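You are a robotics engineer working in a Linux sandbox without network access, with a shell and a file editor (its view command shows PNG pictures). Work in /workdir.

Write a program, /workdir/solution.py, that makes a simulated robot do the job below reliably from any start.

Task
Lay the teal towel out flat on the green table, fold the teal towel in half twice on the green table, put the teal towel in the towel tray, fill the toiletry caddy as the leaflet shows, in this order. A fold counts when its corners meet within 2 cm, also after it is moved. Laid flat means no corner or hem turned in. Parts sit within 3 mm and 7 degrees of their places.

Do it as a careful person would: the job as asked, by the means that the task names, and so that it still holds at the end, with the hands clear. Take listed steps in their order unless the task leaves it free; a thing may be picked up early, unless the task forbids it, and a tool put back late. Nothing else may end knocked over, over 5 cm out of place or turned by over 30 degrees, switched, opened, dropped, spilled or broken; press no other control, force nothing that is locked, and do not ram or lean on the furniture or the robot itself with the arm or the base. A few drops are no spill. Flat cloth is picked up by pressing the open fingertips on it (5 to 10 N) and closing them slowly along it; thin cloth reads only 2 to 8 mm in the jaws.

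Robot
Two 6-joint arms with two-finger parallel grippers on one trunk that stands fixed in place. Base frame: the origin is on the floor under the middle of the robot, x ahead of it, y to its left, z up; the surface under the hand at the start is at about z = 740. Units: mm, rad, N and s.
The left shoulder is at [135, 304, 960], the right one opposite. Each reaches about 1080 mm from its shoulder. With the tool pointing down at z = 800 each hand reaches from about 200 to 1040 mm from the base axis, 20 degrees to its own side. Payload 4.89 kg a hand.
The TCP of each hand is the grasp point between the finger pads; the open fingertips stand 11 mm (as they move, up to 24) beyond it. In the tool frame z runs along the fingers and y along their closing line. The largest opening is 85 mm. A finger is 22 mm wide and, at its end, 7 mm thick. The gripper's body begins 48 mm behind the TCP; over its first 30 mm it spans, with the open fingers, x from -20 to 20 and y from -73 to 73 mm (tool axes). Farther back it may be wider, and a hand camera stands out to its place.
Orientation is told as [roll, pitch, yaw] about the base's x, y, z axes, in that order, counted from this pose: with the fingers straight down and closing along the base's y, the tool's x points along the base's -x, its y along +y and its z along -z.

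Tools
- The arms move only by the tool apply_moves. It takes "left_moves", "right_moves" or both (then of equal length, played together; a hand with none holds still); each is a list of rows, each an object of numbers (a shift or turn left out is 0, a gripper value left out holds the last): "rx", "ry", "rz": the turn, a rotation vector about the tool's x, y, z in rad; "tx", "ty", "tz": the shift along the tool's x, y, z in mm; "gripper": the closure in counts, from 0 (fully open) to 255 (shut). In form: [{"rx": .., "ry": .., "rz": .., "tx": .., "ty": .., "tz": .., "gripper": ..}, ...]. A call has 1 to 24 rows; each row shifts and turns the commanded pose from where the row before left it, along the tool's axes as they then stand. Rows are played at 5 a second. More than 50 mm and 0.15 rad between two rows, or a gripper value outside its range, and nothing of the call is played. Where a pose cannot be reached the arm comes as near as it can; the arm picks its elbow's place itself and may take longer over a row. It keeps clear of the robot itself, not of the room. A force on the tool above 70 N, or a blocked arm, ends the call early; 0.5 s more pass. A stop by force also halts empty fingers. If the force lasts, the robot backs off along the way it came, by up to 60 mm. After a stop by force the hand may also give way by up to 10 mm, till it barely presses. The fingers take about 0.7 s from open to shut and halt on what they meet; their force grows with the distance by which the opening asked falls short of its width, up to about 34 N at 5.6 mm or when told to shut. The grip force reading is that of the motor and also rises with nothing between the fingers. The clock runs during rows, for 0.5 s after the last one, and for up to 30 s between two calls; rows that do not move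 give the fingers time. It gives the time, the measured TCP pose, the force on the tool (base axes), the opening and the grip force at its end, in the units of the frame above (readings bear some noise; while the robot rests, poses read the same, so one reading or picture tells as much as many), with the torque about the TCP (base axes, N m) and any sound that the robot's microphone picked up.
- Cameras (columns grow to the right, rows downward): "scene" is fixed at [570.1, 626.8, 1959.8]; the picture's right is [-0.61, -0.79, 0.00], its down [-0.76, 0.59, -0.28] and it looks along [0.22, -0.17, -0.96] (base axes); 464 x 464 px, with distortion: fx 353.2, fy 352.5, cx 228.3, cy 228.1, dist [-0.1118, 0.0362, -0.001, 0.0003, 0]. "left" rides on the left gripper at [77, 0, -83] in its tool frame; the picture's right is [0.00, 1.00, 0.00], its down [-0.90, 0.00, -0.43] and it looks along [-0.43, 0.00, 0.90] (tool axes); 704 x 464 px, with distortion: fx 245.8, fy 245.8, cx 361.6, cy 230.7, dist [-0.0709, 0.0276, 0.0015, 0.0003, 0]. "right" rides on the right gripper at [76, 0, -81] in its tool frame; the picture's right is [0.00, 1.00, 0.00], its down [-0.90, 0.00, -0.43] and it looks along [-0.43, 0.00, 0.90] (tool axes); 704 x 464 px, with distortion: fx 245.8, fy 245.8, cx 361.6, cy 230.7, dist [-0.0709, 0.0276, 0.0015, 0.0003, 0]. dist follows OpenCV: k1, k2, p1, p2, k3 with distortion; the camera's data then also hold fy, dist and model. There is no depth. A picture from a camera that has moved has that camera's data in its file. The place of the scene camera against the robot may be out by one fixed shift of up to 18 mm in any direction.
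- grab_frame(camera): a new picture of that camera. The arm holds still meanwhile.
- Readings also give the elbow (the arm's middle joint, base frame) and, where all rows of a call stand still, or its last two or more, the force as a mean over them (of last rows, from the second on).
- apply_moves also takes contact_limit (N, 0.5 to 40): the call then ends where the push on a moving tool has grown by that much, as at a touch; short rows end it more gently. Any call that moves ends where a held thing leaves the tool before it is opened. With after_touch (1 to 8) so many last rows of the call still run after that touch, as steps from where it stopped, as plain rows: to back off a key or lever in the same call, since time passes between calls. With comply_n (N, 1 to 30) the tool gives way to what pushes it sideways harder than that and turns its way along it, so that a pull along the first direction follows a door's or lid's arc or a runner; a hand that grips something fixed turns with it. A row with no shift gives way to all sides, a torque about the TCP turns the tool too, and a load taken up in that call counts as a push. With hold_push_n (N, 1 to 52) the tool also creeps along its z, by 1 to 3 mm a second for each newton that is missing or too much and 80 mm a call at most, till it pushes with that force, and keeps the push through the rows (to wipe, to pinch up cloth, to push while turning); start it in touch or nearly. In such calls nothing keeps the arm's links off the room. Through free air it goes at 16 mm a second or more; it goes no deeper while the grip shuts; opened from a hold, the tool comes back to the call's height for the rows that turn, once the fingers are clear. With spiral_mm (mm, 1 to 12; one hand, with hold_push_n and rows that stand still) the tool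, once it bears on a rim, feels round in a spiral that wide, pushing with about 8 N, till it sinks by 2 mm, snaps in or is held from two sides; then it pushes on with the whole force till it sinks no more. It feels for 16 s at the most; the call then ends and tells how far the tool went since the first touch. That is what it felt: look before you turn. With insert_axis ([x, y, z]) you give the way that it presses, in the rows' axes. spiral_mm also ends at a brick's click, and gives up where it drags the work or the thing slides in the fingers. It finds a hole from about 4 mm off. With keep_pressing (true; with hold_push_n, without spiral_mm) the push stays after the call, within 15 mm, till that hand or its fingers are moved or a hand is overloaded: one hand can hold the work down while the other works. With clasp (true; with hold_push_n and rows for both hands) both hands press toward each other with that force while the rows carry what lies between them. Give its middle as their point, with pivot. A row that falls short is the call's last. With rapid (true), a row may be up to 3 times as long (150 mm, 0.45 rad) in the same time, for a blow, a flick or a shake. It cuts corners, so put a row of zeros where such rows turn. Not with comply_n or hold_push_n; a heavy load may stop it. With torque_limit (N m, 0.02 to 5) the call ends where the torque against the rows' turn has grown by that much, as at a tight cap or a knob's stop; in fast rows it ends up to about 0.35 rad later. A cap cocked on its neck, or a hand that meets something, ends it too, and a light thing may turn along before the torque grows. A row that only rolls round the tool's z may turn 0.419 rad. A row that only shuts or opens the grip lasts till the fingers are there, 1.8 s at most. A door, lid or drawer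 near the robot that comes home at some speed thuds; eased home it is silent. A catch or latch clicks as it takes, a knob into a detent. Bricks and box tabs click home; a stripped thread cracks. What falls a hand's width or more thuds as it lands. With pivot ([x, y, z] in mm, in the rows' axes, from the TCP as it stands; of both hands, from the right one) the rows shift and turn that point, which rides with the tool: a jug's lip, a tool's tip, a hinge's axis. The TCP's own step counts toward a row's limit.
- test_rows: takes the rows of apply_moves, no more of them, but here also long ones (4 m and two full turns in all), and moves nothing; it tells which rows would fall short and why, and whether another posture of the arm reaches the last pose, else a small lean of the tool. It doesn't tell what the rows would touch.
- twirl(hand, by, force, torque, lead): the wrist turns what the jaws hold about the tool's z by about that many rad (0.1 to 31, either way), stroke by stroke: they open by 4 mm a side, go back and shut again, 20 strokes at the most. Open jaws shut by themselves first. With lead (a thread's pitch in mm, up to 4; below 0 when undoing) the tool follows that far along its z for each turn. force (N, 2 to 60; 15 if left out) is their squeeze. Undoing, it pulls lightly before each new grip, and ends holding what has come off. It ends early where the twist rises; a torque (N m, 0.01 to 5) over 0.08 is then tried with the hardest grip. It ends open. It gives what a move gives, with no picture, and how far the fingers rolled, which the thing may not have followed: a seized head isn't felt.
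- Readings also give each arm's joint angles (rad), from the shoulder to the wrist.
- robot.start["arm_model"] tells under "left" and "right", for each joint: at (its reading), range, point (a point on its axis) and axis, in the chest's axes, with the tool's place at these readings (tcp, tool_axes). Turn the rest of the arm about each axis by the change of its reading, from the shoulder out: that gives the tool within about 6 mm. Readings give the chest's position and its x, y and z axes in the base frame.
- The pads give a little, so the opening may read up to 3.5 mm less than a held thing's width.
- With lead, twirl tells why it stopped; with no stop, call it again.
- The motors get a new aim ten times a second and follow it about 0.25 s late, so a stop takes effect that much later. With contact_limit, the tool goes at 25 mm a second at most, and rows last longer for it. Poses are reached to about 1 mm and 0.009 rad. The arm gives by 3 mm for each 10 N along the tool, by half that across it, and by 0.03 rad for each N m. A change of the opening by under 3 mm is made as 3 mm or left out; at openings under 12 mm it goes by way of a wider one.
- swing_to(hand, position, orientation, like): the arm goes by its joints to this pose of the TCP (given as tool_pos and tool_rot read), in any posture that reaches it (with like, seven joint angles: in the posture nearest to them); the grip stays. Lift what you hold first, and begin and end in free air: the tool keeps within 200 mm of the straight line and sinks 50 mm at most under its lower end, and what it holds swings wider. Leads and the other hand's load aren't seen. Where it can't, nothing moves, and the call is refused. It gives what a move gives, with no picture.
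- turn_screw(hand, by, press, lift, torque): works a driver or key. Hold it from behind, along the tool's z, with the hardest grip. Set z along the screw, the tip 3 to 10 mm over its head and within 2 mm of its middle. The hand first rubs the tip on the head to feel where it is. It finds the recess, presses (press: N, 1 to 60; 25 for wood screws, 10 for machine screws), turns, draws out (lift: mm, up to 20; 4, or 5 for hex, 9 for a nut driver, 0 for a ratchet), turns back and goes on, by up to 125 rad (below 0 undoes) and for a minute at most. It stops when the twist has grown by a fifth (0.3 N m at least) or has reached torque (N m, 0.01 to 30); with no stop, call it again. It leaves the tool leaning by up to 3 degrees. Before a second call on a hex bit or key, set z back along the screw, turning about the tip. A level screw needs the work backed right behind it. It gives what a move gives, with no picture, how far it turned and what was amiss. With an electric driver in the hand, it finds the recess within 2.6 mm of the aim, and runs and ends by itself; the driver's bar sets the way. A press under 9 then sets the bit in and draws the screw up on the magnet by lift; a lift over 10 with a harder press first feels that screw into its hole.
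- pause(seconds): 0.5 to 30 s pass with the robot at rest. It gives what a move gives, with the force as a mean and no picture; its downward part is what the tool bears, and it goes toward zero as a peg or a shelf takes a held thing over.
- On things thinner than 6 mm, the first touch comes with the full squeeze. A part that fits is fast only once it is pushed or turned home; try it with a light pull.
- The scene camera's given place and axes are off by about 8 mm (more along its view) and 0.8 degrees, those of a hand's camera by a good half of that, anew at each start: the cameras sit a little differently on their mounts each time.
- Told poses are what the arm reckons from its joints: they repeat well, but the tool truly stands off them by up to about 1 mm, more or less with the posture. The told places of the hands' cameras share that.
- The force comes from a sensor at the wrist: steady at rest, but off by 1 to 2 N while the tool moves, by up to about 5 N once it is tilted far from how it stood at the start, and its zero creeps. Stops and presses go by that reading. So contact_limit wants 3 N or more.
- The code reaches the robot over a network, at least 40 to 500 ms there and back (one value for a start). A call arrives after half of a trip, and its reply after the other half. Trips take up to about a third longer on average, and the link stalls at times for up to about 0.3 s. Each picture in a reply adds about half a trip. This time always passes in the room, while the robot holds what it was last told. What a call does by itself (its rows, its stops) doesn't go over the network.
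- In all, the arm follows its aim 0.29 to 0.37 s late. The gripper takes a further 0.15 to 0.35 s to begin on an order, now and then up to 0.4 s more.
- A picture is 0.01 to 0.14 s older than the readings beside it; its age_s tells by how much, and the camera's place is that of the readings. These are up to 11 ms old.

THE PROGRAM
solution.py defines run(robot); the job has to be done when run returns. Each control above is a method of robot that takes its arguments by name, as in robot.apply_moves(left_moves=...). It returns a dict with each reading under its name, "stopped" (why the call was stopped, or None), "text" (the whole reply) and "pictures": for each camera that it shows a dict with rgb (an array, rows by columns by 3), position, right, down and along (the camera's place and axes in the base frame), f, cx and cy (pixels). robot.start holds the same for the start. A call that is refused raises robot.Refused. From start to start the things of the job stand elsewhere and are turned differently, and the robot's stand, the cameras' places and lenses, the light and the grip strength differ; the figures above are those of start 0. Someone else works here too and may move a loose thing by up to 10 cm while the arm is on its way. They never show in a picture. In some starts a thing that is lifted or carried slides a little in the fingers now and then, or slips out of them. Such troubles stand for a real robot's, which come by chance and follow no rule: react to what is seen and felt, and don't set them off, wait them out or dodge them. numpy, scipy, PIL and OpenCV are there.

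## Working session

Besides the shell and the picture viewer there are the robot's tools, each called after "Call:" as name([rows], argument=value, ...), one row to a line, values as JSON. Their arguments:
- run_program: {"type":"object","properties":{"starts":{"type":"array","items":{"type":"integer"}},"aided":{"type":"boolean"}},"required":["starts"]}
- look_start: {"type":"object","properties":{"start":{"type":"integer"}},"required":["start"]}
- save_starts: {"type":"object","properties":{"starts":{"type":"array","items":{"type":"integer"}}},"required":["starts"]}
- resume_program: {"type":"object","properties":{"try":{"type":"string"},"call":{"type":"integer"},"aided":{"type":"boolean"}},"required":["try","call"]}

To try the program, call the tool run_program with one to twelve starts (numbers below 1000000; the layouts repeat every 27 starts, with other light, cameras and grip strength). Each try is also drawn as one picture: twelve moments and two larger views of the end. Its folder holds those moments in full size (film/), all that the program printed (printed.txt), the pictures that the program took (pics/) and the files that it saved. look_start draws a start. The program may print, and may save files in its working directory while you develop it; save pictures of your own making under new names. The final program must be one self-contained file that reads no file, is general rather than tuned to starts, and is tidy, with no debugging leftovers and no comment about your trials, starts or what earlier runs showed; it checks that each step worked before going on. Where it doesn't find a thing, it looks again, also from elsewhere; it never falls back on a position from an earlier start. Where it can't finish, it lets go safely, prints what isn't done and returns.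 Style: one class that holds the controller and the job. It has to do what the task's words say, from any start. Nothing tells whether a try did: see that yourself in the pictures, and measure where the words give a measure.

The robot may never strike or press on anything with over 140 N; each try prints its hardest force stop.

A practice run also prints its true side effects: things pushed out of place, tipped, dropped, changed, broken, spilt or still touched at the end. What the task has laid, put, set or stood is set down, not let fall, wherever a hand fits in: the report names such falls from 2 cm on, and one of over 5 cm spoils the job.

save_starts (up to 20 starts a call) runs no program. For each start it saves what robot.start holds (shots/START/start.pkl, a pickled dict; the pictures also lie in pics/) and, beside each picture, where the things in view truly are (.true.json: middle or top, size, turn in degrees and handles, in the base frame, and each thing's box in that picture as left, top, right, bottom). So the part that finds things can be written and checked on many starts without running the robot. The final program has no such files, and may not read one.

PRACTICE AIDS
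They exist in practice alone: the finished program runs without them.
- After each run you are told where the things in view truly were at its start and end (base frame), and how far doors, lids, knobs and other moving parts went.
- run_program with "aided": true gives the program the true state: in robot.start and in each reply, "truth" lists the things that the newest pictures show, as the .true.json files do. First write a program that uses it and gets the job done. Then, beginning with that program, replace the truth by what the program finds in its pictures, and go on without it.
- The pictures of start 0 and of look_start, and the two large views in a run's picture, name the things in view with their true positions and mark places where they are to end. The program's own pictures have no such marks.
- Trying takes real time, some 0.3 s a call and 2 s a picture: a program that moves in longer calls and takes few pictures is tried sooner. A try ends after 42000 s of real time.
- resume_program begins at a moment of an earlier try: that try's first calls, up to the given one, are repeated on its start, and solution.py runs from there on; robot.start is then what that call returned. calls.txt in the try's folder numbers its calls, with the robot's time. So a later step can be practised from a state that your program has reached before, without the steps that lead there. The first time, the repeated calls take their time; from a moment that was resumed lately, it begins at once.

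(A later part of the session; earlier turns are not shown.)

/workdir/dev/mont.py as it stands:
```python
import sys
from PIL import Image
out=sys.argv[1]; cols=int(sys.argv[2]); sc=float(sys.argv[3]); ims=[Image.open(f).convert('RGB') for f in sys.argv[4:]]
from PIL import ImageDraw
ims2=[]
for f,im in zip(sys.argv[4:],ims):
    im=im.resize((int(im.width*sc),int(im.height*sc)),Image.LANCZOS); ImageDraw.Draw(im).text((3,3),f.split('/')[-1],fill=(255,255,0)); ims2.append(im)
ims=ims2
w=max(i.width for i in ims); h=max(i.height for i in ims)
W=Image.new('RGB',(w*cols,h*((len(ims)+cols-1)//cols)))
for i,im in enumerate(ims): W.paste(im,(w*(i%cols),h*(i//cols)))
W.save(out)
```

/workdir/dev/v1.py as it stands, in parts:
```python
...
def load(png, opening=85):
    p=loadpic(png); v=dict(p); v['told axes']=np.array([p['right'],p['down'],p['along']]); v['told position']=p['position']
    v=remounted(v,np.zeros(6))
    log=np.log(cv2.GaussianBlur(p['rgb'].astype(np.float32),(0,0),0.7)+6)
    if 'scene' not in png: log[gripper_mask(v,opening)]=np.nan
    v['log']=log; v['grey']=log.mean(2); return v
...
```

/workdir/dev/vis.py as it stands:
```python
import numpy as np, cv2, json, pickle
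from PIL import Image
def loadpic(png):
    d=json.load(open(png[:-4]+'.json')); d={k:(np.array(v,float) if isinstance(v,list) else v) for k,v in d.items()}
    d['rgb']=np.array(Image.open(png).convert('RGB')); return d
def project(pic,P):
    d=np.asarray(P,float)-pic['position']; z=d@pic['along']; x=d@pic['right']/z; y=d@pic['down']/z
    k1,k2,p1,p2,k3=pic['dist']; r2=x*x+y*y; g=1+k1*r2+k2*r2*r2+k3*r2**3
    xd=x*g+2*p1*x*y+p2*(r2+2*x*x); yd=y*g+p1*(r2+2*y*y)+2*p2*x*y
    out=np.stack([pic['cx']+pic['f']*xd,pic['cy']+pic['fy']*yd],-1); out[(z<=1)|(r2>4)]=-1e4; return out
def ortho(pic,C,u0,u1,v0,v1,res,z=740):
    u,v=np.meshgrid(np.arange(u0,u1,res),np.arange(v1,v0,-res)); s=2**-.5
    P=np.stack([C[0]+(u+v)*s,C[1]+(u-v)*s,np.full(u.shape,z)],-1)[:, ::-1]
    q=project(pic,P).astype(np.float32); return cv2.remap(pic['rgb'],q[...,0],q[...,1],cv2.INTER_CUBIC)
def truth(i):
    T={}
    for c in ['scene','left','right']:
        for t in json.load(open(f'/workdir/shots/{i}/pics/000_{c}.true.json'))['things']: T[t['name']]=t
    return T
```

View /tmp/m.png

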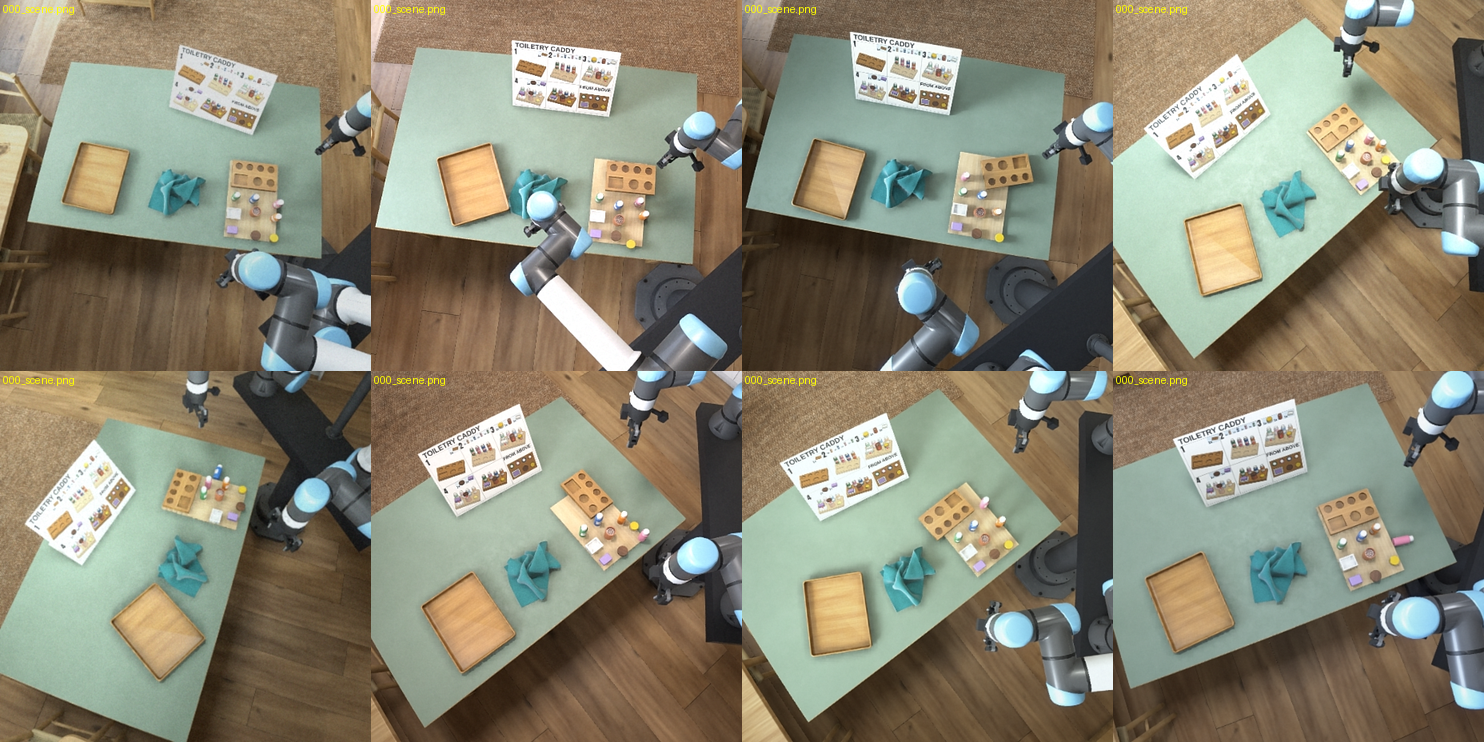

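```bash
cd /workdir; python3 dev/mont.py /tmp/m.png 3 0.72 runs/007_start0/pics/{037_right,041_right,044_right,046_right,038_scene,049_scene,058_left,066_left,077_left}.png; cat runs/007_start0/calls.txt | cut -c1-150 | head -50; cat dev/e4.py dev/e3.py
```

```text
1 0.1 s grab_frame
2 4.8 s apply_moves
3 6.5 s apply_moves
4 8.1 s apply_moves
5 9.8 s apply_moves
6 13.3 s apply_moves
7 17.7 s apply_moves
8 18.7 s apply_moves
9 19.6 s apply_moves
10 20.6 s apply_moves
11 21.5 s apply_moves
12 22.5 s apply_moves
13 23.4 s apply_moves
14 24.4 s apply_moves
15 25.3 s apply_moves
16 27.1 s apply_moves
17 27.2 s grab_frame
18 32.5 s apply_moves
19 32.6 s grab_frame
20 35.6 s apply_moves
21 35.8 s grab_frame
22 38.8 s apply_moves
23 39.0 s grab_frame
24 42.0 s apply_moves
25 42.1 s grab_frame
26 45.2 s apply_moves
27 45.3 s grab_frame
28 48.4 s apply_moves
29 48.5 s grab_frame
30 48.8 s grab_frame
31 51.2 s apply_moves
32 53.1 s apply_moves
33 53.3 s grab_frame
34 55.3 s apply_moves
35 55.5 s grab_frame
36 57.5 s apply_moves
37 57.6 s grab_frame
38 61.7 s apply_moves
39 61.9 s grab_frame
40 67.5 s apply_moves
41 67.6 s grab_frame
42 70.2 s apply_moves
43 71.8 s apply_moves
44 74.8 s apply_moves
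45 76.6 s apply_moves
46 76.7 s grab_frame
47 79.4 s apply_moves
48 81.0 s apply_moves
49 82.8 s apply_moves
50 84.4 s apply_moves
def run(robot):
    b=Base(robot); b.tell()
    k=b.K[3]; c=np.array(b.truth['teal towel']['centre']); d=(c-k)[:2]; d/=np.linalg.norm(d); g=b.T(k+np.r_[d,0]*12)
    a=b.az('left',*g[:2]); yaw=math.atan2(d[1],d[0])-math.pi/2; yaw=a+wrap(2*(yaw-a))/2
    b.go(right=b.top('right',-420,-200,1060,side=1,off=0.15,tmin=1.2),left=b.tip('left',g[0],g[1],900,yaw))
    b.pinch({'left':b.tip('left',g[0],g[1],741,yaw)})
    b.go(left=[b.tip('left',g[0],g[1],850,yaw),b.tip('left',-40,-260,1100,yaw),b.tip('left',-110,-260,1260,yaw)],step=35,hold=0)
    for i in range(8):
        b.call('apply_moves',left_moves=[{}]); b.tell('t=%.1f'%b.last['time'])
    b.go(right=b.top('right',-330,-230,1010,side=1,off=0.15,tmin=1.45-.22))
    b.look('right','hang')
    a=b.az('left',-110,-260)
    for w in (-2.6,-1.6,-0.6,0.4,1.4,2.4):
        b.go(left=b.tip('left',-110,-260,1260,a+w),hold=4); b.look('right','w %.1f'%w)
def run(robot):
    b=Exp(robot); b.verbose=False
    b.look('scene')
    u,v=b.uv(0); y=b.az('left',u,v)
    b.pinch2({'left':(u-10,v-10,y)})
    b.go(left=[b.tipto('left',u,v,860,y),b.tipto('left',-120,-150,860,y),b.tipto('left',-165,-150,746,y)],step=30)
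    b.release2(['left'])
    b.over(tag='ferried'); print('call',b.n)
    u0,v0=b.uv(0); u3,v3=b.uv(3)
    yr=b.az('right',u0,v0)+math.pi-0.15; yl=b.yawfor('left',b.K[3],-math.pi/4)
    b.go(left=b.tipto('left',u3,v3,900,yl))
    b.go(right=b.tipto('right',-500,-100,1000,yr/2))
    b.go(right=b.tipto('right',-300,-150,950,yr))
    b.pinch2({'right':(u0+12,v0,yr),'left':(u3-12,v3+5,yl)})
    b.look('right','pinched'); print('call',b.n)
    ur,ul=-150,118
    def both(v,z,t=0): return dict(left=b.tipto('left',ul,v,z,yl),right=b.tipto('right',ur,v,z,yr))
    b.go(left=b.tipto('left',u3,v3,900,yl),right=b.tipto('right',u0+10,v0,900,yr),step=35)
    b.go(**both(-300,1100),step=35)
    b.go(**both(-390,1190),step=25,hold=4); b.show('left'); b.show('right')
    b.look('scene','hang'); b.look('right'); print('call',b.n)
    path=[both(-395,1160),both(-360,1110),both(-5,775),both(0,750)]
    b.go(**{h:[p[h] for p in path] for h in ('left','right')},step=25)
    b.look('scene','down')
    b.release2(['left','right'],up=100)
    b.go(right=b.tipto('right',-500,-100,1000,yr),left=b.tipto('left',0,-150,950,yl))
    b.over(u=0,v=-170,h=380,tag='laid'); print('call',b.n)
```

View /tmp/m.png

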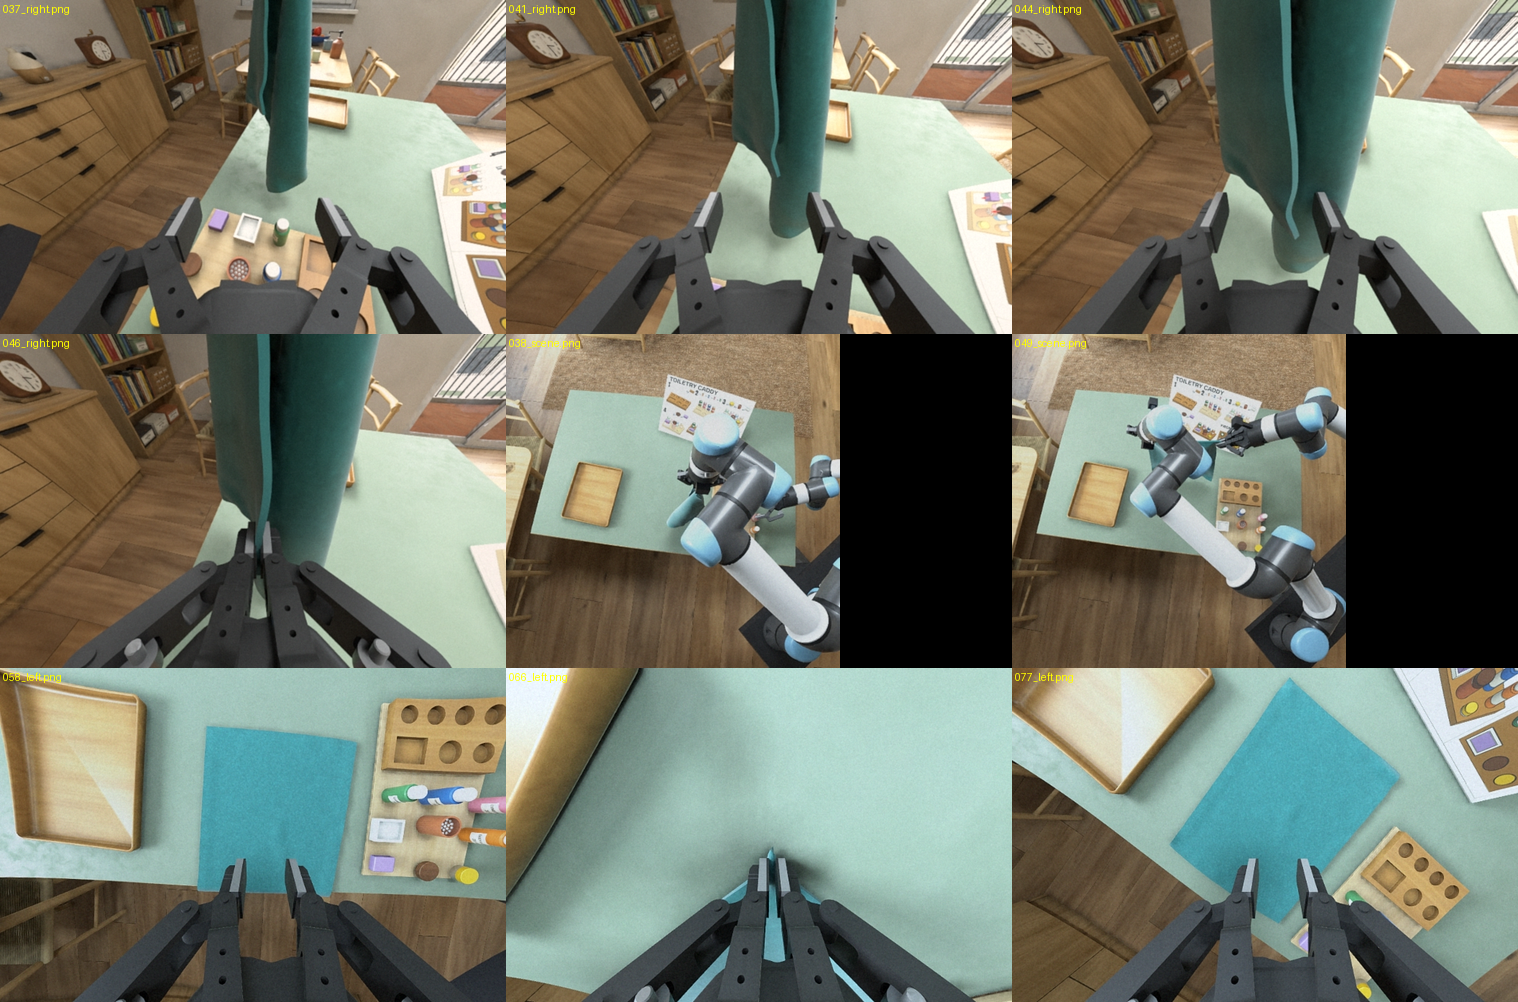

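```bash
cd /workdir; python3 dev/mont.py /tmp/m.png 3 0.72 runs/006_start0/pics/{021_right,024_right,026_right,029_right,031_right,034_right,036_right,000_left,000_right}.png; cat runs/006_start0/printed.txt | cut -c1-170
```

```text
#1  (79,-120,743) (-56,-179,742) (-118,-142,749) (120,-292,746) open 0.26 top 808.0 sides [147, 72, 280, 176]
   left [ 110. -284.  768.] F [0.4, -0.8, 6.0] open 4.4 gf 33.9
   off left [ 0.6 -1.8 -3.6] posture [ 7.693e+02  2.100e-01 -3.500e-01  1.525e+03]
#8 t=18.7 (-57,-296,999) (-121,-288,763) (-112,-255,873) (-109,-259,1261) open 0.12 top 1261.0 sides [244, 115, 388, 269]
#9 t=19.6 (-46,-296,1000) (-101,-272,764) (-159,-240,873) (-109,-259,1261) open 0.11 top 1261.0 sides [243, 127, 391, 271]
#10 t=20.6 (-59,-306,1001) (-93,-262,763) (-124,-228,873) (-109,-259,1261) open 0.11 top 1261.0 sides [244, 119, 389, 269]
#11 t=21.5 (-49,-294,999) (-98,-253,763) (-127,-219,875) (-109,-259,1261) open 0.11 top 1261.0 sides [244, 120, 388, 270]
#12 t=22.5 (-43,-289,999) (-116,-256,763) (-155,-224,875) (-109,-259,1261) open 0.11 top 1261.0 sides [249, 122, 390, 271]
#13 t=23.4 (-45,-297,1001) (-107,-272,762) (-136,-223,874) (-109,-259,1261) open 0.11 top 1261.0 sides [248, 125, 389, 270]
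#14 t=24.4 (-45,-298,1001) (-110,-272,763) (-152,-230,874) (-109,-259,1261) open 0.11 top 1261.0 sides [248, 125, 390, 270]
#15 t=25.3 (-50,-303,1002) (-103,-266,762) (-137,-219,875) (-109,-259,1261) open 0.11 top 1261.0 sides [248, 126, 389, 269]
#17 hang (-48,-297,1000) (-110,-269,763) (-144,-219,875) (-109,-259,1261) open 0.11 top 1261.0 sides [246, 127, 389, 270]
#19 w -2.6 (-110,-190,999) (-98,-255,762) (-102,-308,875) (-112,-260,1267) open 0.11 top 1267.0 sides [246, 125, 395, 277]
#21 w -1.6 (-62,-204,998) (-105,-262,763) (-139,-306,875) (-110,-257,1267) open 0.11 top 1267.0 sides [246, 124, 396, 278]
#23 w -0.6 (-42,-275,997) (-105,-266,762) (-163,-252,874) (-109,-260,1266) open 0.11 top 1266.0 sides [243, 126, 395, 277]
#25 w 0.4 (-84,-326,997) (-111,-265,762) (-129,-212,873) (-110,-262,1266) open 0.11 top 1266.0 sides [244, 124, 396, 277]
#27 w 1.4 (-149,-319,998) (-115,-262,763) (-79,-221,873) (-110,-261,1267) open 0.11 top 1267.0 sides [244, 123, 397, 278]
#29 w 2.4 (-180,-267,996) (-112,-259,761) (-58,-266,872) (-111,-261,1266) open 0.11 top 1266.0 sides [244, 123, 397, 278]
```

View /tmp/m.png

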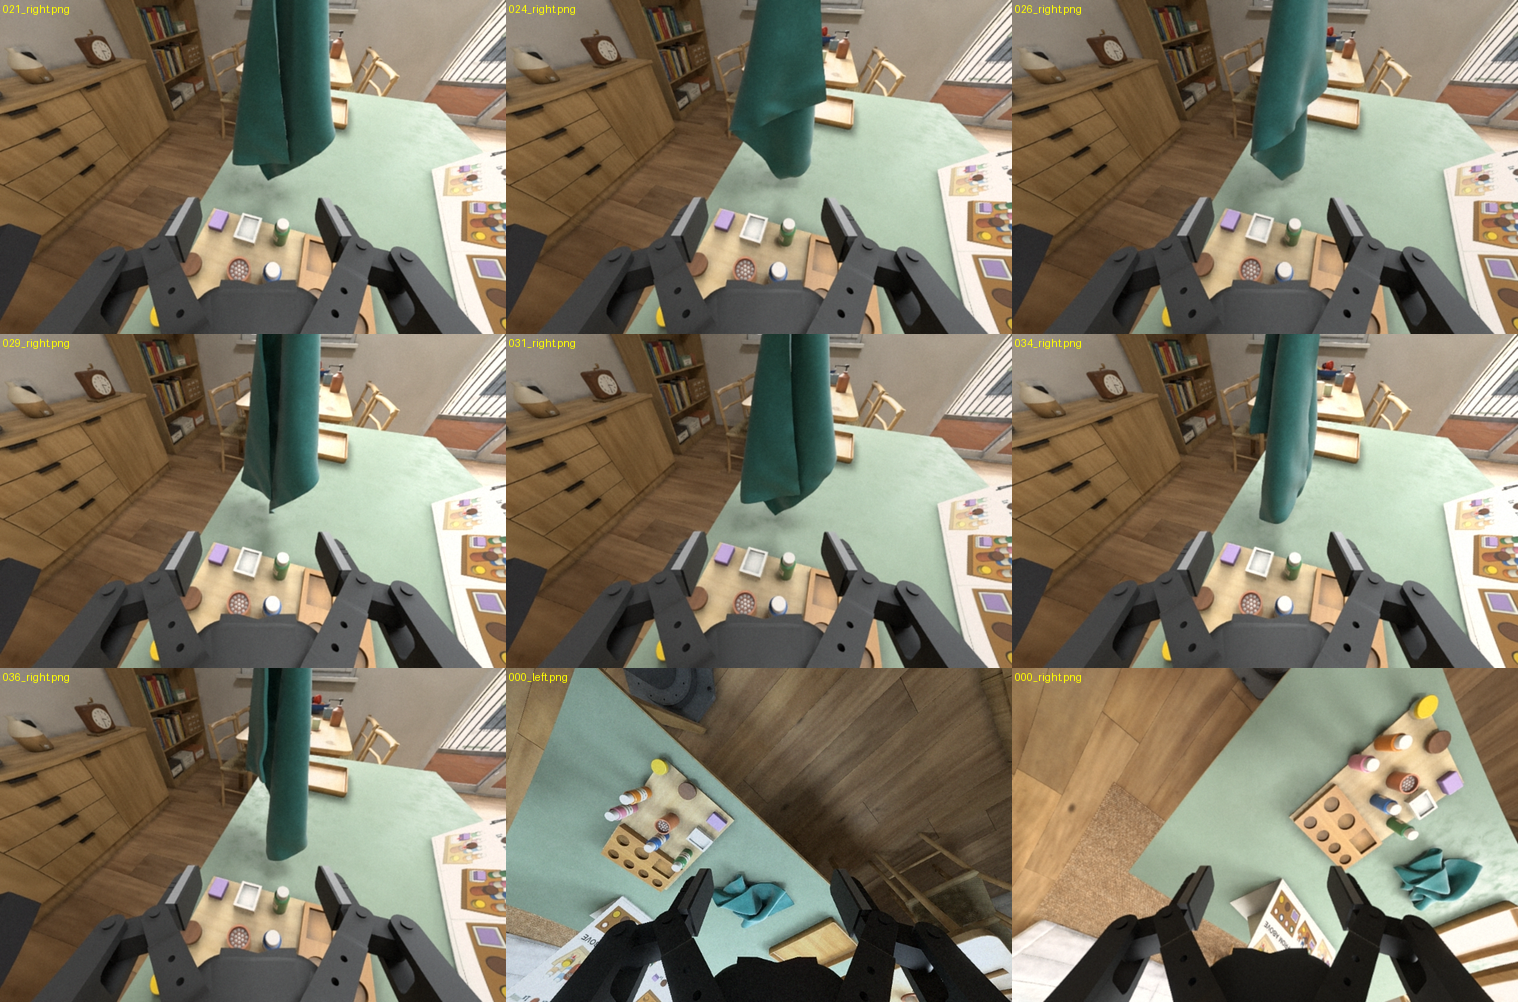

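```bash
cd /workdir; cat > dev/lane.py <<'E'
import sys; sys.path.insert(0,'dev')
from vis import *
import math
for i in range(14):
    T=truth(i); C=np.array(T['green table']['top'][:2]); U=np.array([1,1])/2**.5; V=np.array([1,-1])/2**.5
    uv=lambda p:np.array([(np.array(p[:2])-C)@U,(np.array(p[:2])-C)@V+415])
    def poly(t,sz):
        a=math.radians(t['yaw']); c=np.array(t['centre'][:2]); R=np.array([[math.cos(a),-math.sin(a)],[math.sin(a),math.cos(a)]])
        return np.array([uv(c+R@(np.array(s)*sz/2)) for s in ((1,1),(1,-1),(-1,-1),(-1,1))])
    if i==0: print({k:{a:b for a,b in v.items() if a!='box'} for k,v in T.items() if k in('towel tray','towel tray inside','teal towel')}); print(list(T))
    t=T['towel tray']; P=poly(t,np.array(t['size'][:2])); c=T['toiletry caddy']; Q=poly(c,np.array(c['size'][:2]))
    print(i,'R',uv([60,-420]).round(),'tray min',P[P[:,0].argsort()[:2]].round().tolist(),'caddy max',Q[Q[:,0].argmax()].round(), 'A',[np.r_[uv(k),k[2]].round().tolist() for k in T['teal towel']['own_corners']][3])
E
python3 dev/lane.py; cat runs/020_start0/printed.txt | cut -c1-200 | head -30; grep -h "up \|ERR" runs/01[2-8]_start0/printed.txt | cut -c1-170
```

```text
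{'teal towel': {'name': 'teal towel', 'centre': [816.0, 455.0, 764.0], 'corners': [[929.0, 456.0, 743.0], [836.0, 606.0, 746.0], [707.0, 436.0, 759.0], [774.0, 332.0, 749.0]], 'top_z': 808.0, 'own_corners': [[929.0, 456.0, 743.0], [792.0, 402.0, 742.0], [774.0, 332.0, 749.0], [836.0, 606.0, 746.0]], 'lies_open': 0.26}, 'towel tray inside': {'name': 'towel tray inside', 'top': [1087.0, 709.0, 746.0], 'size': [228.0, 288.0], 'yaw': -140.0}}
['teal towel', 'green table', 'towel tray inside', 'toiletry caddy', 'shampoo bottle', 'conditioner bottle', 'shower gel bottle', 'body lotion bottle', 'soap dish', 'lavender soap', 'cotton bud pot', 'pot lid', 'lip balm tin', 'toiletries board']
#1  (20,-448,759) (18,-456,741) (17,-454,736) (13,-443,734) open 0.27 top 766.0 sides [19, 5, 11, 26]
#4 at (20,-448,759) (18,-456,741) (17,-454,736) (13,-443,734) open 0.27 top 766.0 sides [19, 5, 11, 26]
   left [  -6. -440.  762.] F [-0.1, -3.0, 2.3] open 10.3 gf 33.8
#6 clamped (18,-445,775) (13,-455,770) (-3,-441,760) (-4,-433,755) open 0.25 top 777.0 sides [12, 23, 9, 32]
   left [ -75. -385.  993.] F [0.5, -3.5, -0.5] open 9.9 gf 34.1
#8 lifted (-51,-390,1003) (-57,-400,997) (-73,-385,990) (-74,-377,986) open 0.13 top 1007.0 sides [12, 23, 9, 31]
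   hull [[-14.0, -332.0, 936.0], [-13.0, -357.0, 923.0], [-133.0, -451.0, 877.0], [-161.0, -330.0, 807.0]] [-100. -362.  910.]
[ 369.81684656 -187.38329701]
tip [ 310.70184464 -283.99221845]
#11 over tray (371,-212,990) (361,-202,984) (379,-190,978) (387,-188,974) open 0.13 top 994.0 sides [15, 23, 9, 33]
   hull [[436.0, -102.0, 806.0], [467.0, -168.0, 855.0], [415.0, -258.0, 909.0], [322.0, -149.0, 836.0]] [ 407. -163.  899.]
#14 touch (372,-212,930) (362,-202,925) (380,-190,918) (388,-189,915) open 0.13 top 935.0 sides [14, 23, 8, 32]
   hull [[330.0, -113.0, 809.0], [453.0, -107.0, 749.0], [419.0, -257.0, 850.0], [398.0, -247.0, 848.0]] [ 411. -166.  841.]
#16 half down (348,-260,881) (337,-253,876) (351,-238,867) (358,-235,863) open 0.17 top 882.0 sides [14, 22, 8, 32]
   hull [[454.0, -107.0, 752.0], [403.0, -290.0, 789.0], [337.0, -253.0, 876.0], [317.0, -122.0, 755.0]] [ 391. -194.  798.]
#19 down (298,-323,813) (286,-318,808) (299,-303,796) (305,-301,791) open 0.25 top 813.0 sides [13, 23, 8, 32]
   left [ 299. -300.  799.] F [-0.4, -4.1, 1.7] open 9.9 gf 34.3
   hull [[297.0, -126.0, 760.0], [439.0, -132.0, 763.0], [426.0, -325.0, 755.0], [286.0, -318.0, 808.0]] [ 361. -231.  766.]
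#20 open (301,-321,817) (288,-319,806) (291,-314,798) (303,-305,786) open 0.25 top 817.0 sides [17, 10, 19, 35]
#21 out (285,-326,768) (273,-320,759) (272,-315,754) (282,-315,749) open 0.25 top 780.0 sides [16, 6, 11, 22]
#23 tray (285,-326,768) (273,-320,759) (272,-315,754) (282,-315,749) open 0.25 top 780.0 sides [16, 6, 11, 22]
   hull [[297.0, -124.0, 760.0], [439.0, -132.0, 761.0], [426.0, -325.0, 756.0], [273.0, -320.0, 759.0]] [ 360. -231.  760.]
#24 up (-163,-350,752) (-167,-359,749) (128,-357,744) (129,-351,751) open 0.52 top 760.0 sides [10, 294, 9, 292]
ERR left [1. 6.] right [4. 9.]
#35 up (7,-294,753) (8,-320,749) (47,-59,747) (39,-53,751) open 0.48 top 780.0 sides [26, 263, 10, 243]
#26 up (-199,-182,750) (-40,-201,759) (-28,-218,743) (-10,-165,743) open 0.27 top 807.0 sides [160, 26, 55, 189]
#21 up (25,-361,799) (31,-355,778) (15,-401,769) (19,-380,762) open 0.14 top 822.0 sides [22, 49, 22, 41]
#14 up (-190,-289,751) (-190,-298,747) (103,-294,744) (103,-287,751) open 0.51 top 759.0 sides [9, 293, 9, 293]
ERR left [0. 7.] right [0. 8.]
#33 up (7,-335,762) (17,-342,754) (16,-351,743) (16,-320,743) open 0.27 top 773.0 sides [14, 13, 30, 25]
#20 up (-184,-291,753) (-191,-291,747) (103,-293,743) (110,-286,749) open 0.52 top 762.0 sides [9, 293, 11, 293]
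ERR left [7. 7.] right [7. 0.]
#45 up (22,-329,762) (20,-338,752) (18,-345,744) (22,-316,743) open 0.26 top 770.0 sides [13, 10, 29, 22]
up       hand v -130 z 295 | inner v -125 z 764 | outer v -120 z 763 | offset 4
up       hand v -450 z 295 | inner v -439 z 764 | outer v -436 z 763 | offset 2
#12 up (18,-369,763) (18,-380,754) (17,-379,748) (13,-369,743) open 0.26 top 769.0 sides [13, 6, 11, 20]Traceback (most recent call last):
  File "/workdir/dev/lane.py", line 11, in <module>
    t=T['towel tray']; P=poly(t,np.array(t['size'][:2])); c=T['toiletry caddy']; Q=poly(c,np.array(c['size'][:2]))
      ~^^^^^^^^^^^^^^
KeyError: 'towel tray'
```

```bash
cd /workdir; sed -i "s/t=T\['towel tray'\]; P=poly(t,np.array(t\['size'\]\[:2\]))/t=T['towel tray inside']; t['centre']=t['top']; P=poly(t,np.array(t['size'][:2])+12)/; s/if i==0:/if i==-1:/" dev/lane.py; python3 dev/lane.py; python3 - <<'E'
import sys; sys.path.insert(0,'/workdir/dev')
from vis import *
import pickle
ims=[]
for i in (0,1,2,5,9,12):
    T=truth(i); C=np.array(T['green table']['top'][:2]); s=pickle.load(open(f'/workdir/shots/{i}/start.pkl','rb'))
    p=s['pictures']['scene']; p={k:(np.array(v,float) if isinstance(v,list) else v) for k,v in p.items()}
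    ims.append(ortho(p,C,-300,300,-440,60,1.2))
Image.fromarray(np.vstack([np.hstack(ims[:3]),np.hstack(ims[3:])])).save('/tmp/m.png')
E
```

```text
0 R [-1155.   300.] tray min [[237.0, 367.0], [263.0, 68.0]] caddy max [-230.  257.] A [120.0, 123.0, 746.0]
1 R [-1054.   150.] tray min [[98.0, 127.0], [220.0, 401.0]] caddy max [-271.  370.] A [98.0, 135.0, 777.0]
2 R [-1055.   100.] tray min [[168.0, 312.0], [200.0, 14.0]] caddy max [-310.  355.] A [120.0, 123.0, 746.0]
3 R [-1055.   100.] tray min [[141.0, 323.0], [263.0, 49.0]] caddy max [-251.  256.] A [120.0, 123.0, 746.0]
4 R [-1155.   300.] tray min [[161.0, 181.0], [292.0, 450.0]] caddy max [-230.  257.] A [120.0, 123.0, 746.0]
5 R [-1055.   100.] tray min [[109.0, 290.0], [259.0, 31.0]] caddy max [-230.  257.] A [120.0, 123.0, 746.0]
6 R [-1055.   100.] tray min [[156.0, 356.0], [203.0, 60.0]] caddy max [-230.  257.] A [120.0, 123.0, 746.0]
7 R [-1155.   300.] tray min [[247.0, 344.0], [247.0, 44.0]] caddy max [-232.  373.] A [120.0, 123.0, 746.0]
8 R [-1155.   300.] tray min [[225.0, 346.0], [251.0, 47.0]] caddy max [-230.  257.] A [120.0, 123.0, 746.0]
9 R [-1105.   200.] tray min [[183.0, 351.0], [194.0, 52.0]] caddy max [-317.  237.] A [120.0, 124.0, 746.0]
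10 R [-1055.   100.] tray min [[151.0, 314.0], [203.0, 19.0]] caddy max [-226.  379.] A [120.0, 123.0, 746.0]
11 R [-1155.   300.] tray min [[174.0, 132.0], [286.0, 410.0]] caddy max [-246.  263.] A [120.0, 123.0, 746.0]
12 R [-1054.   150.] tray min [[135.0, 336.0], [276.0, 71.0]] caddy max [-178.  375.] A [120.0, 124.0, 746.0]
13 R [-1155.   300.] tray min [[208.0, 74.0], [234.0, 373.0]] caddy max [-230.  257.] A [120.0, 123.0, 746.0]
```

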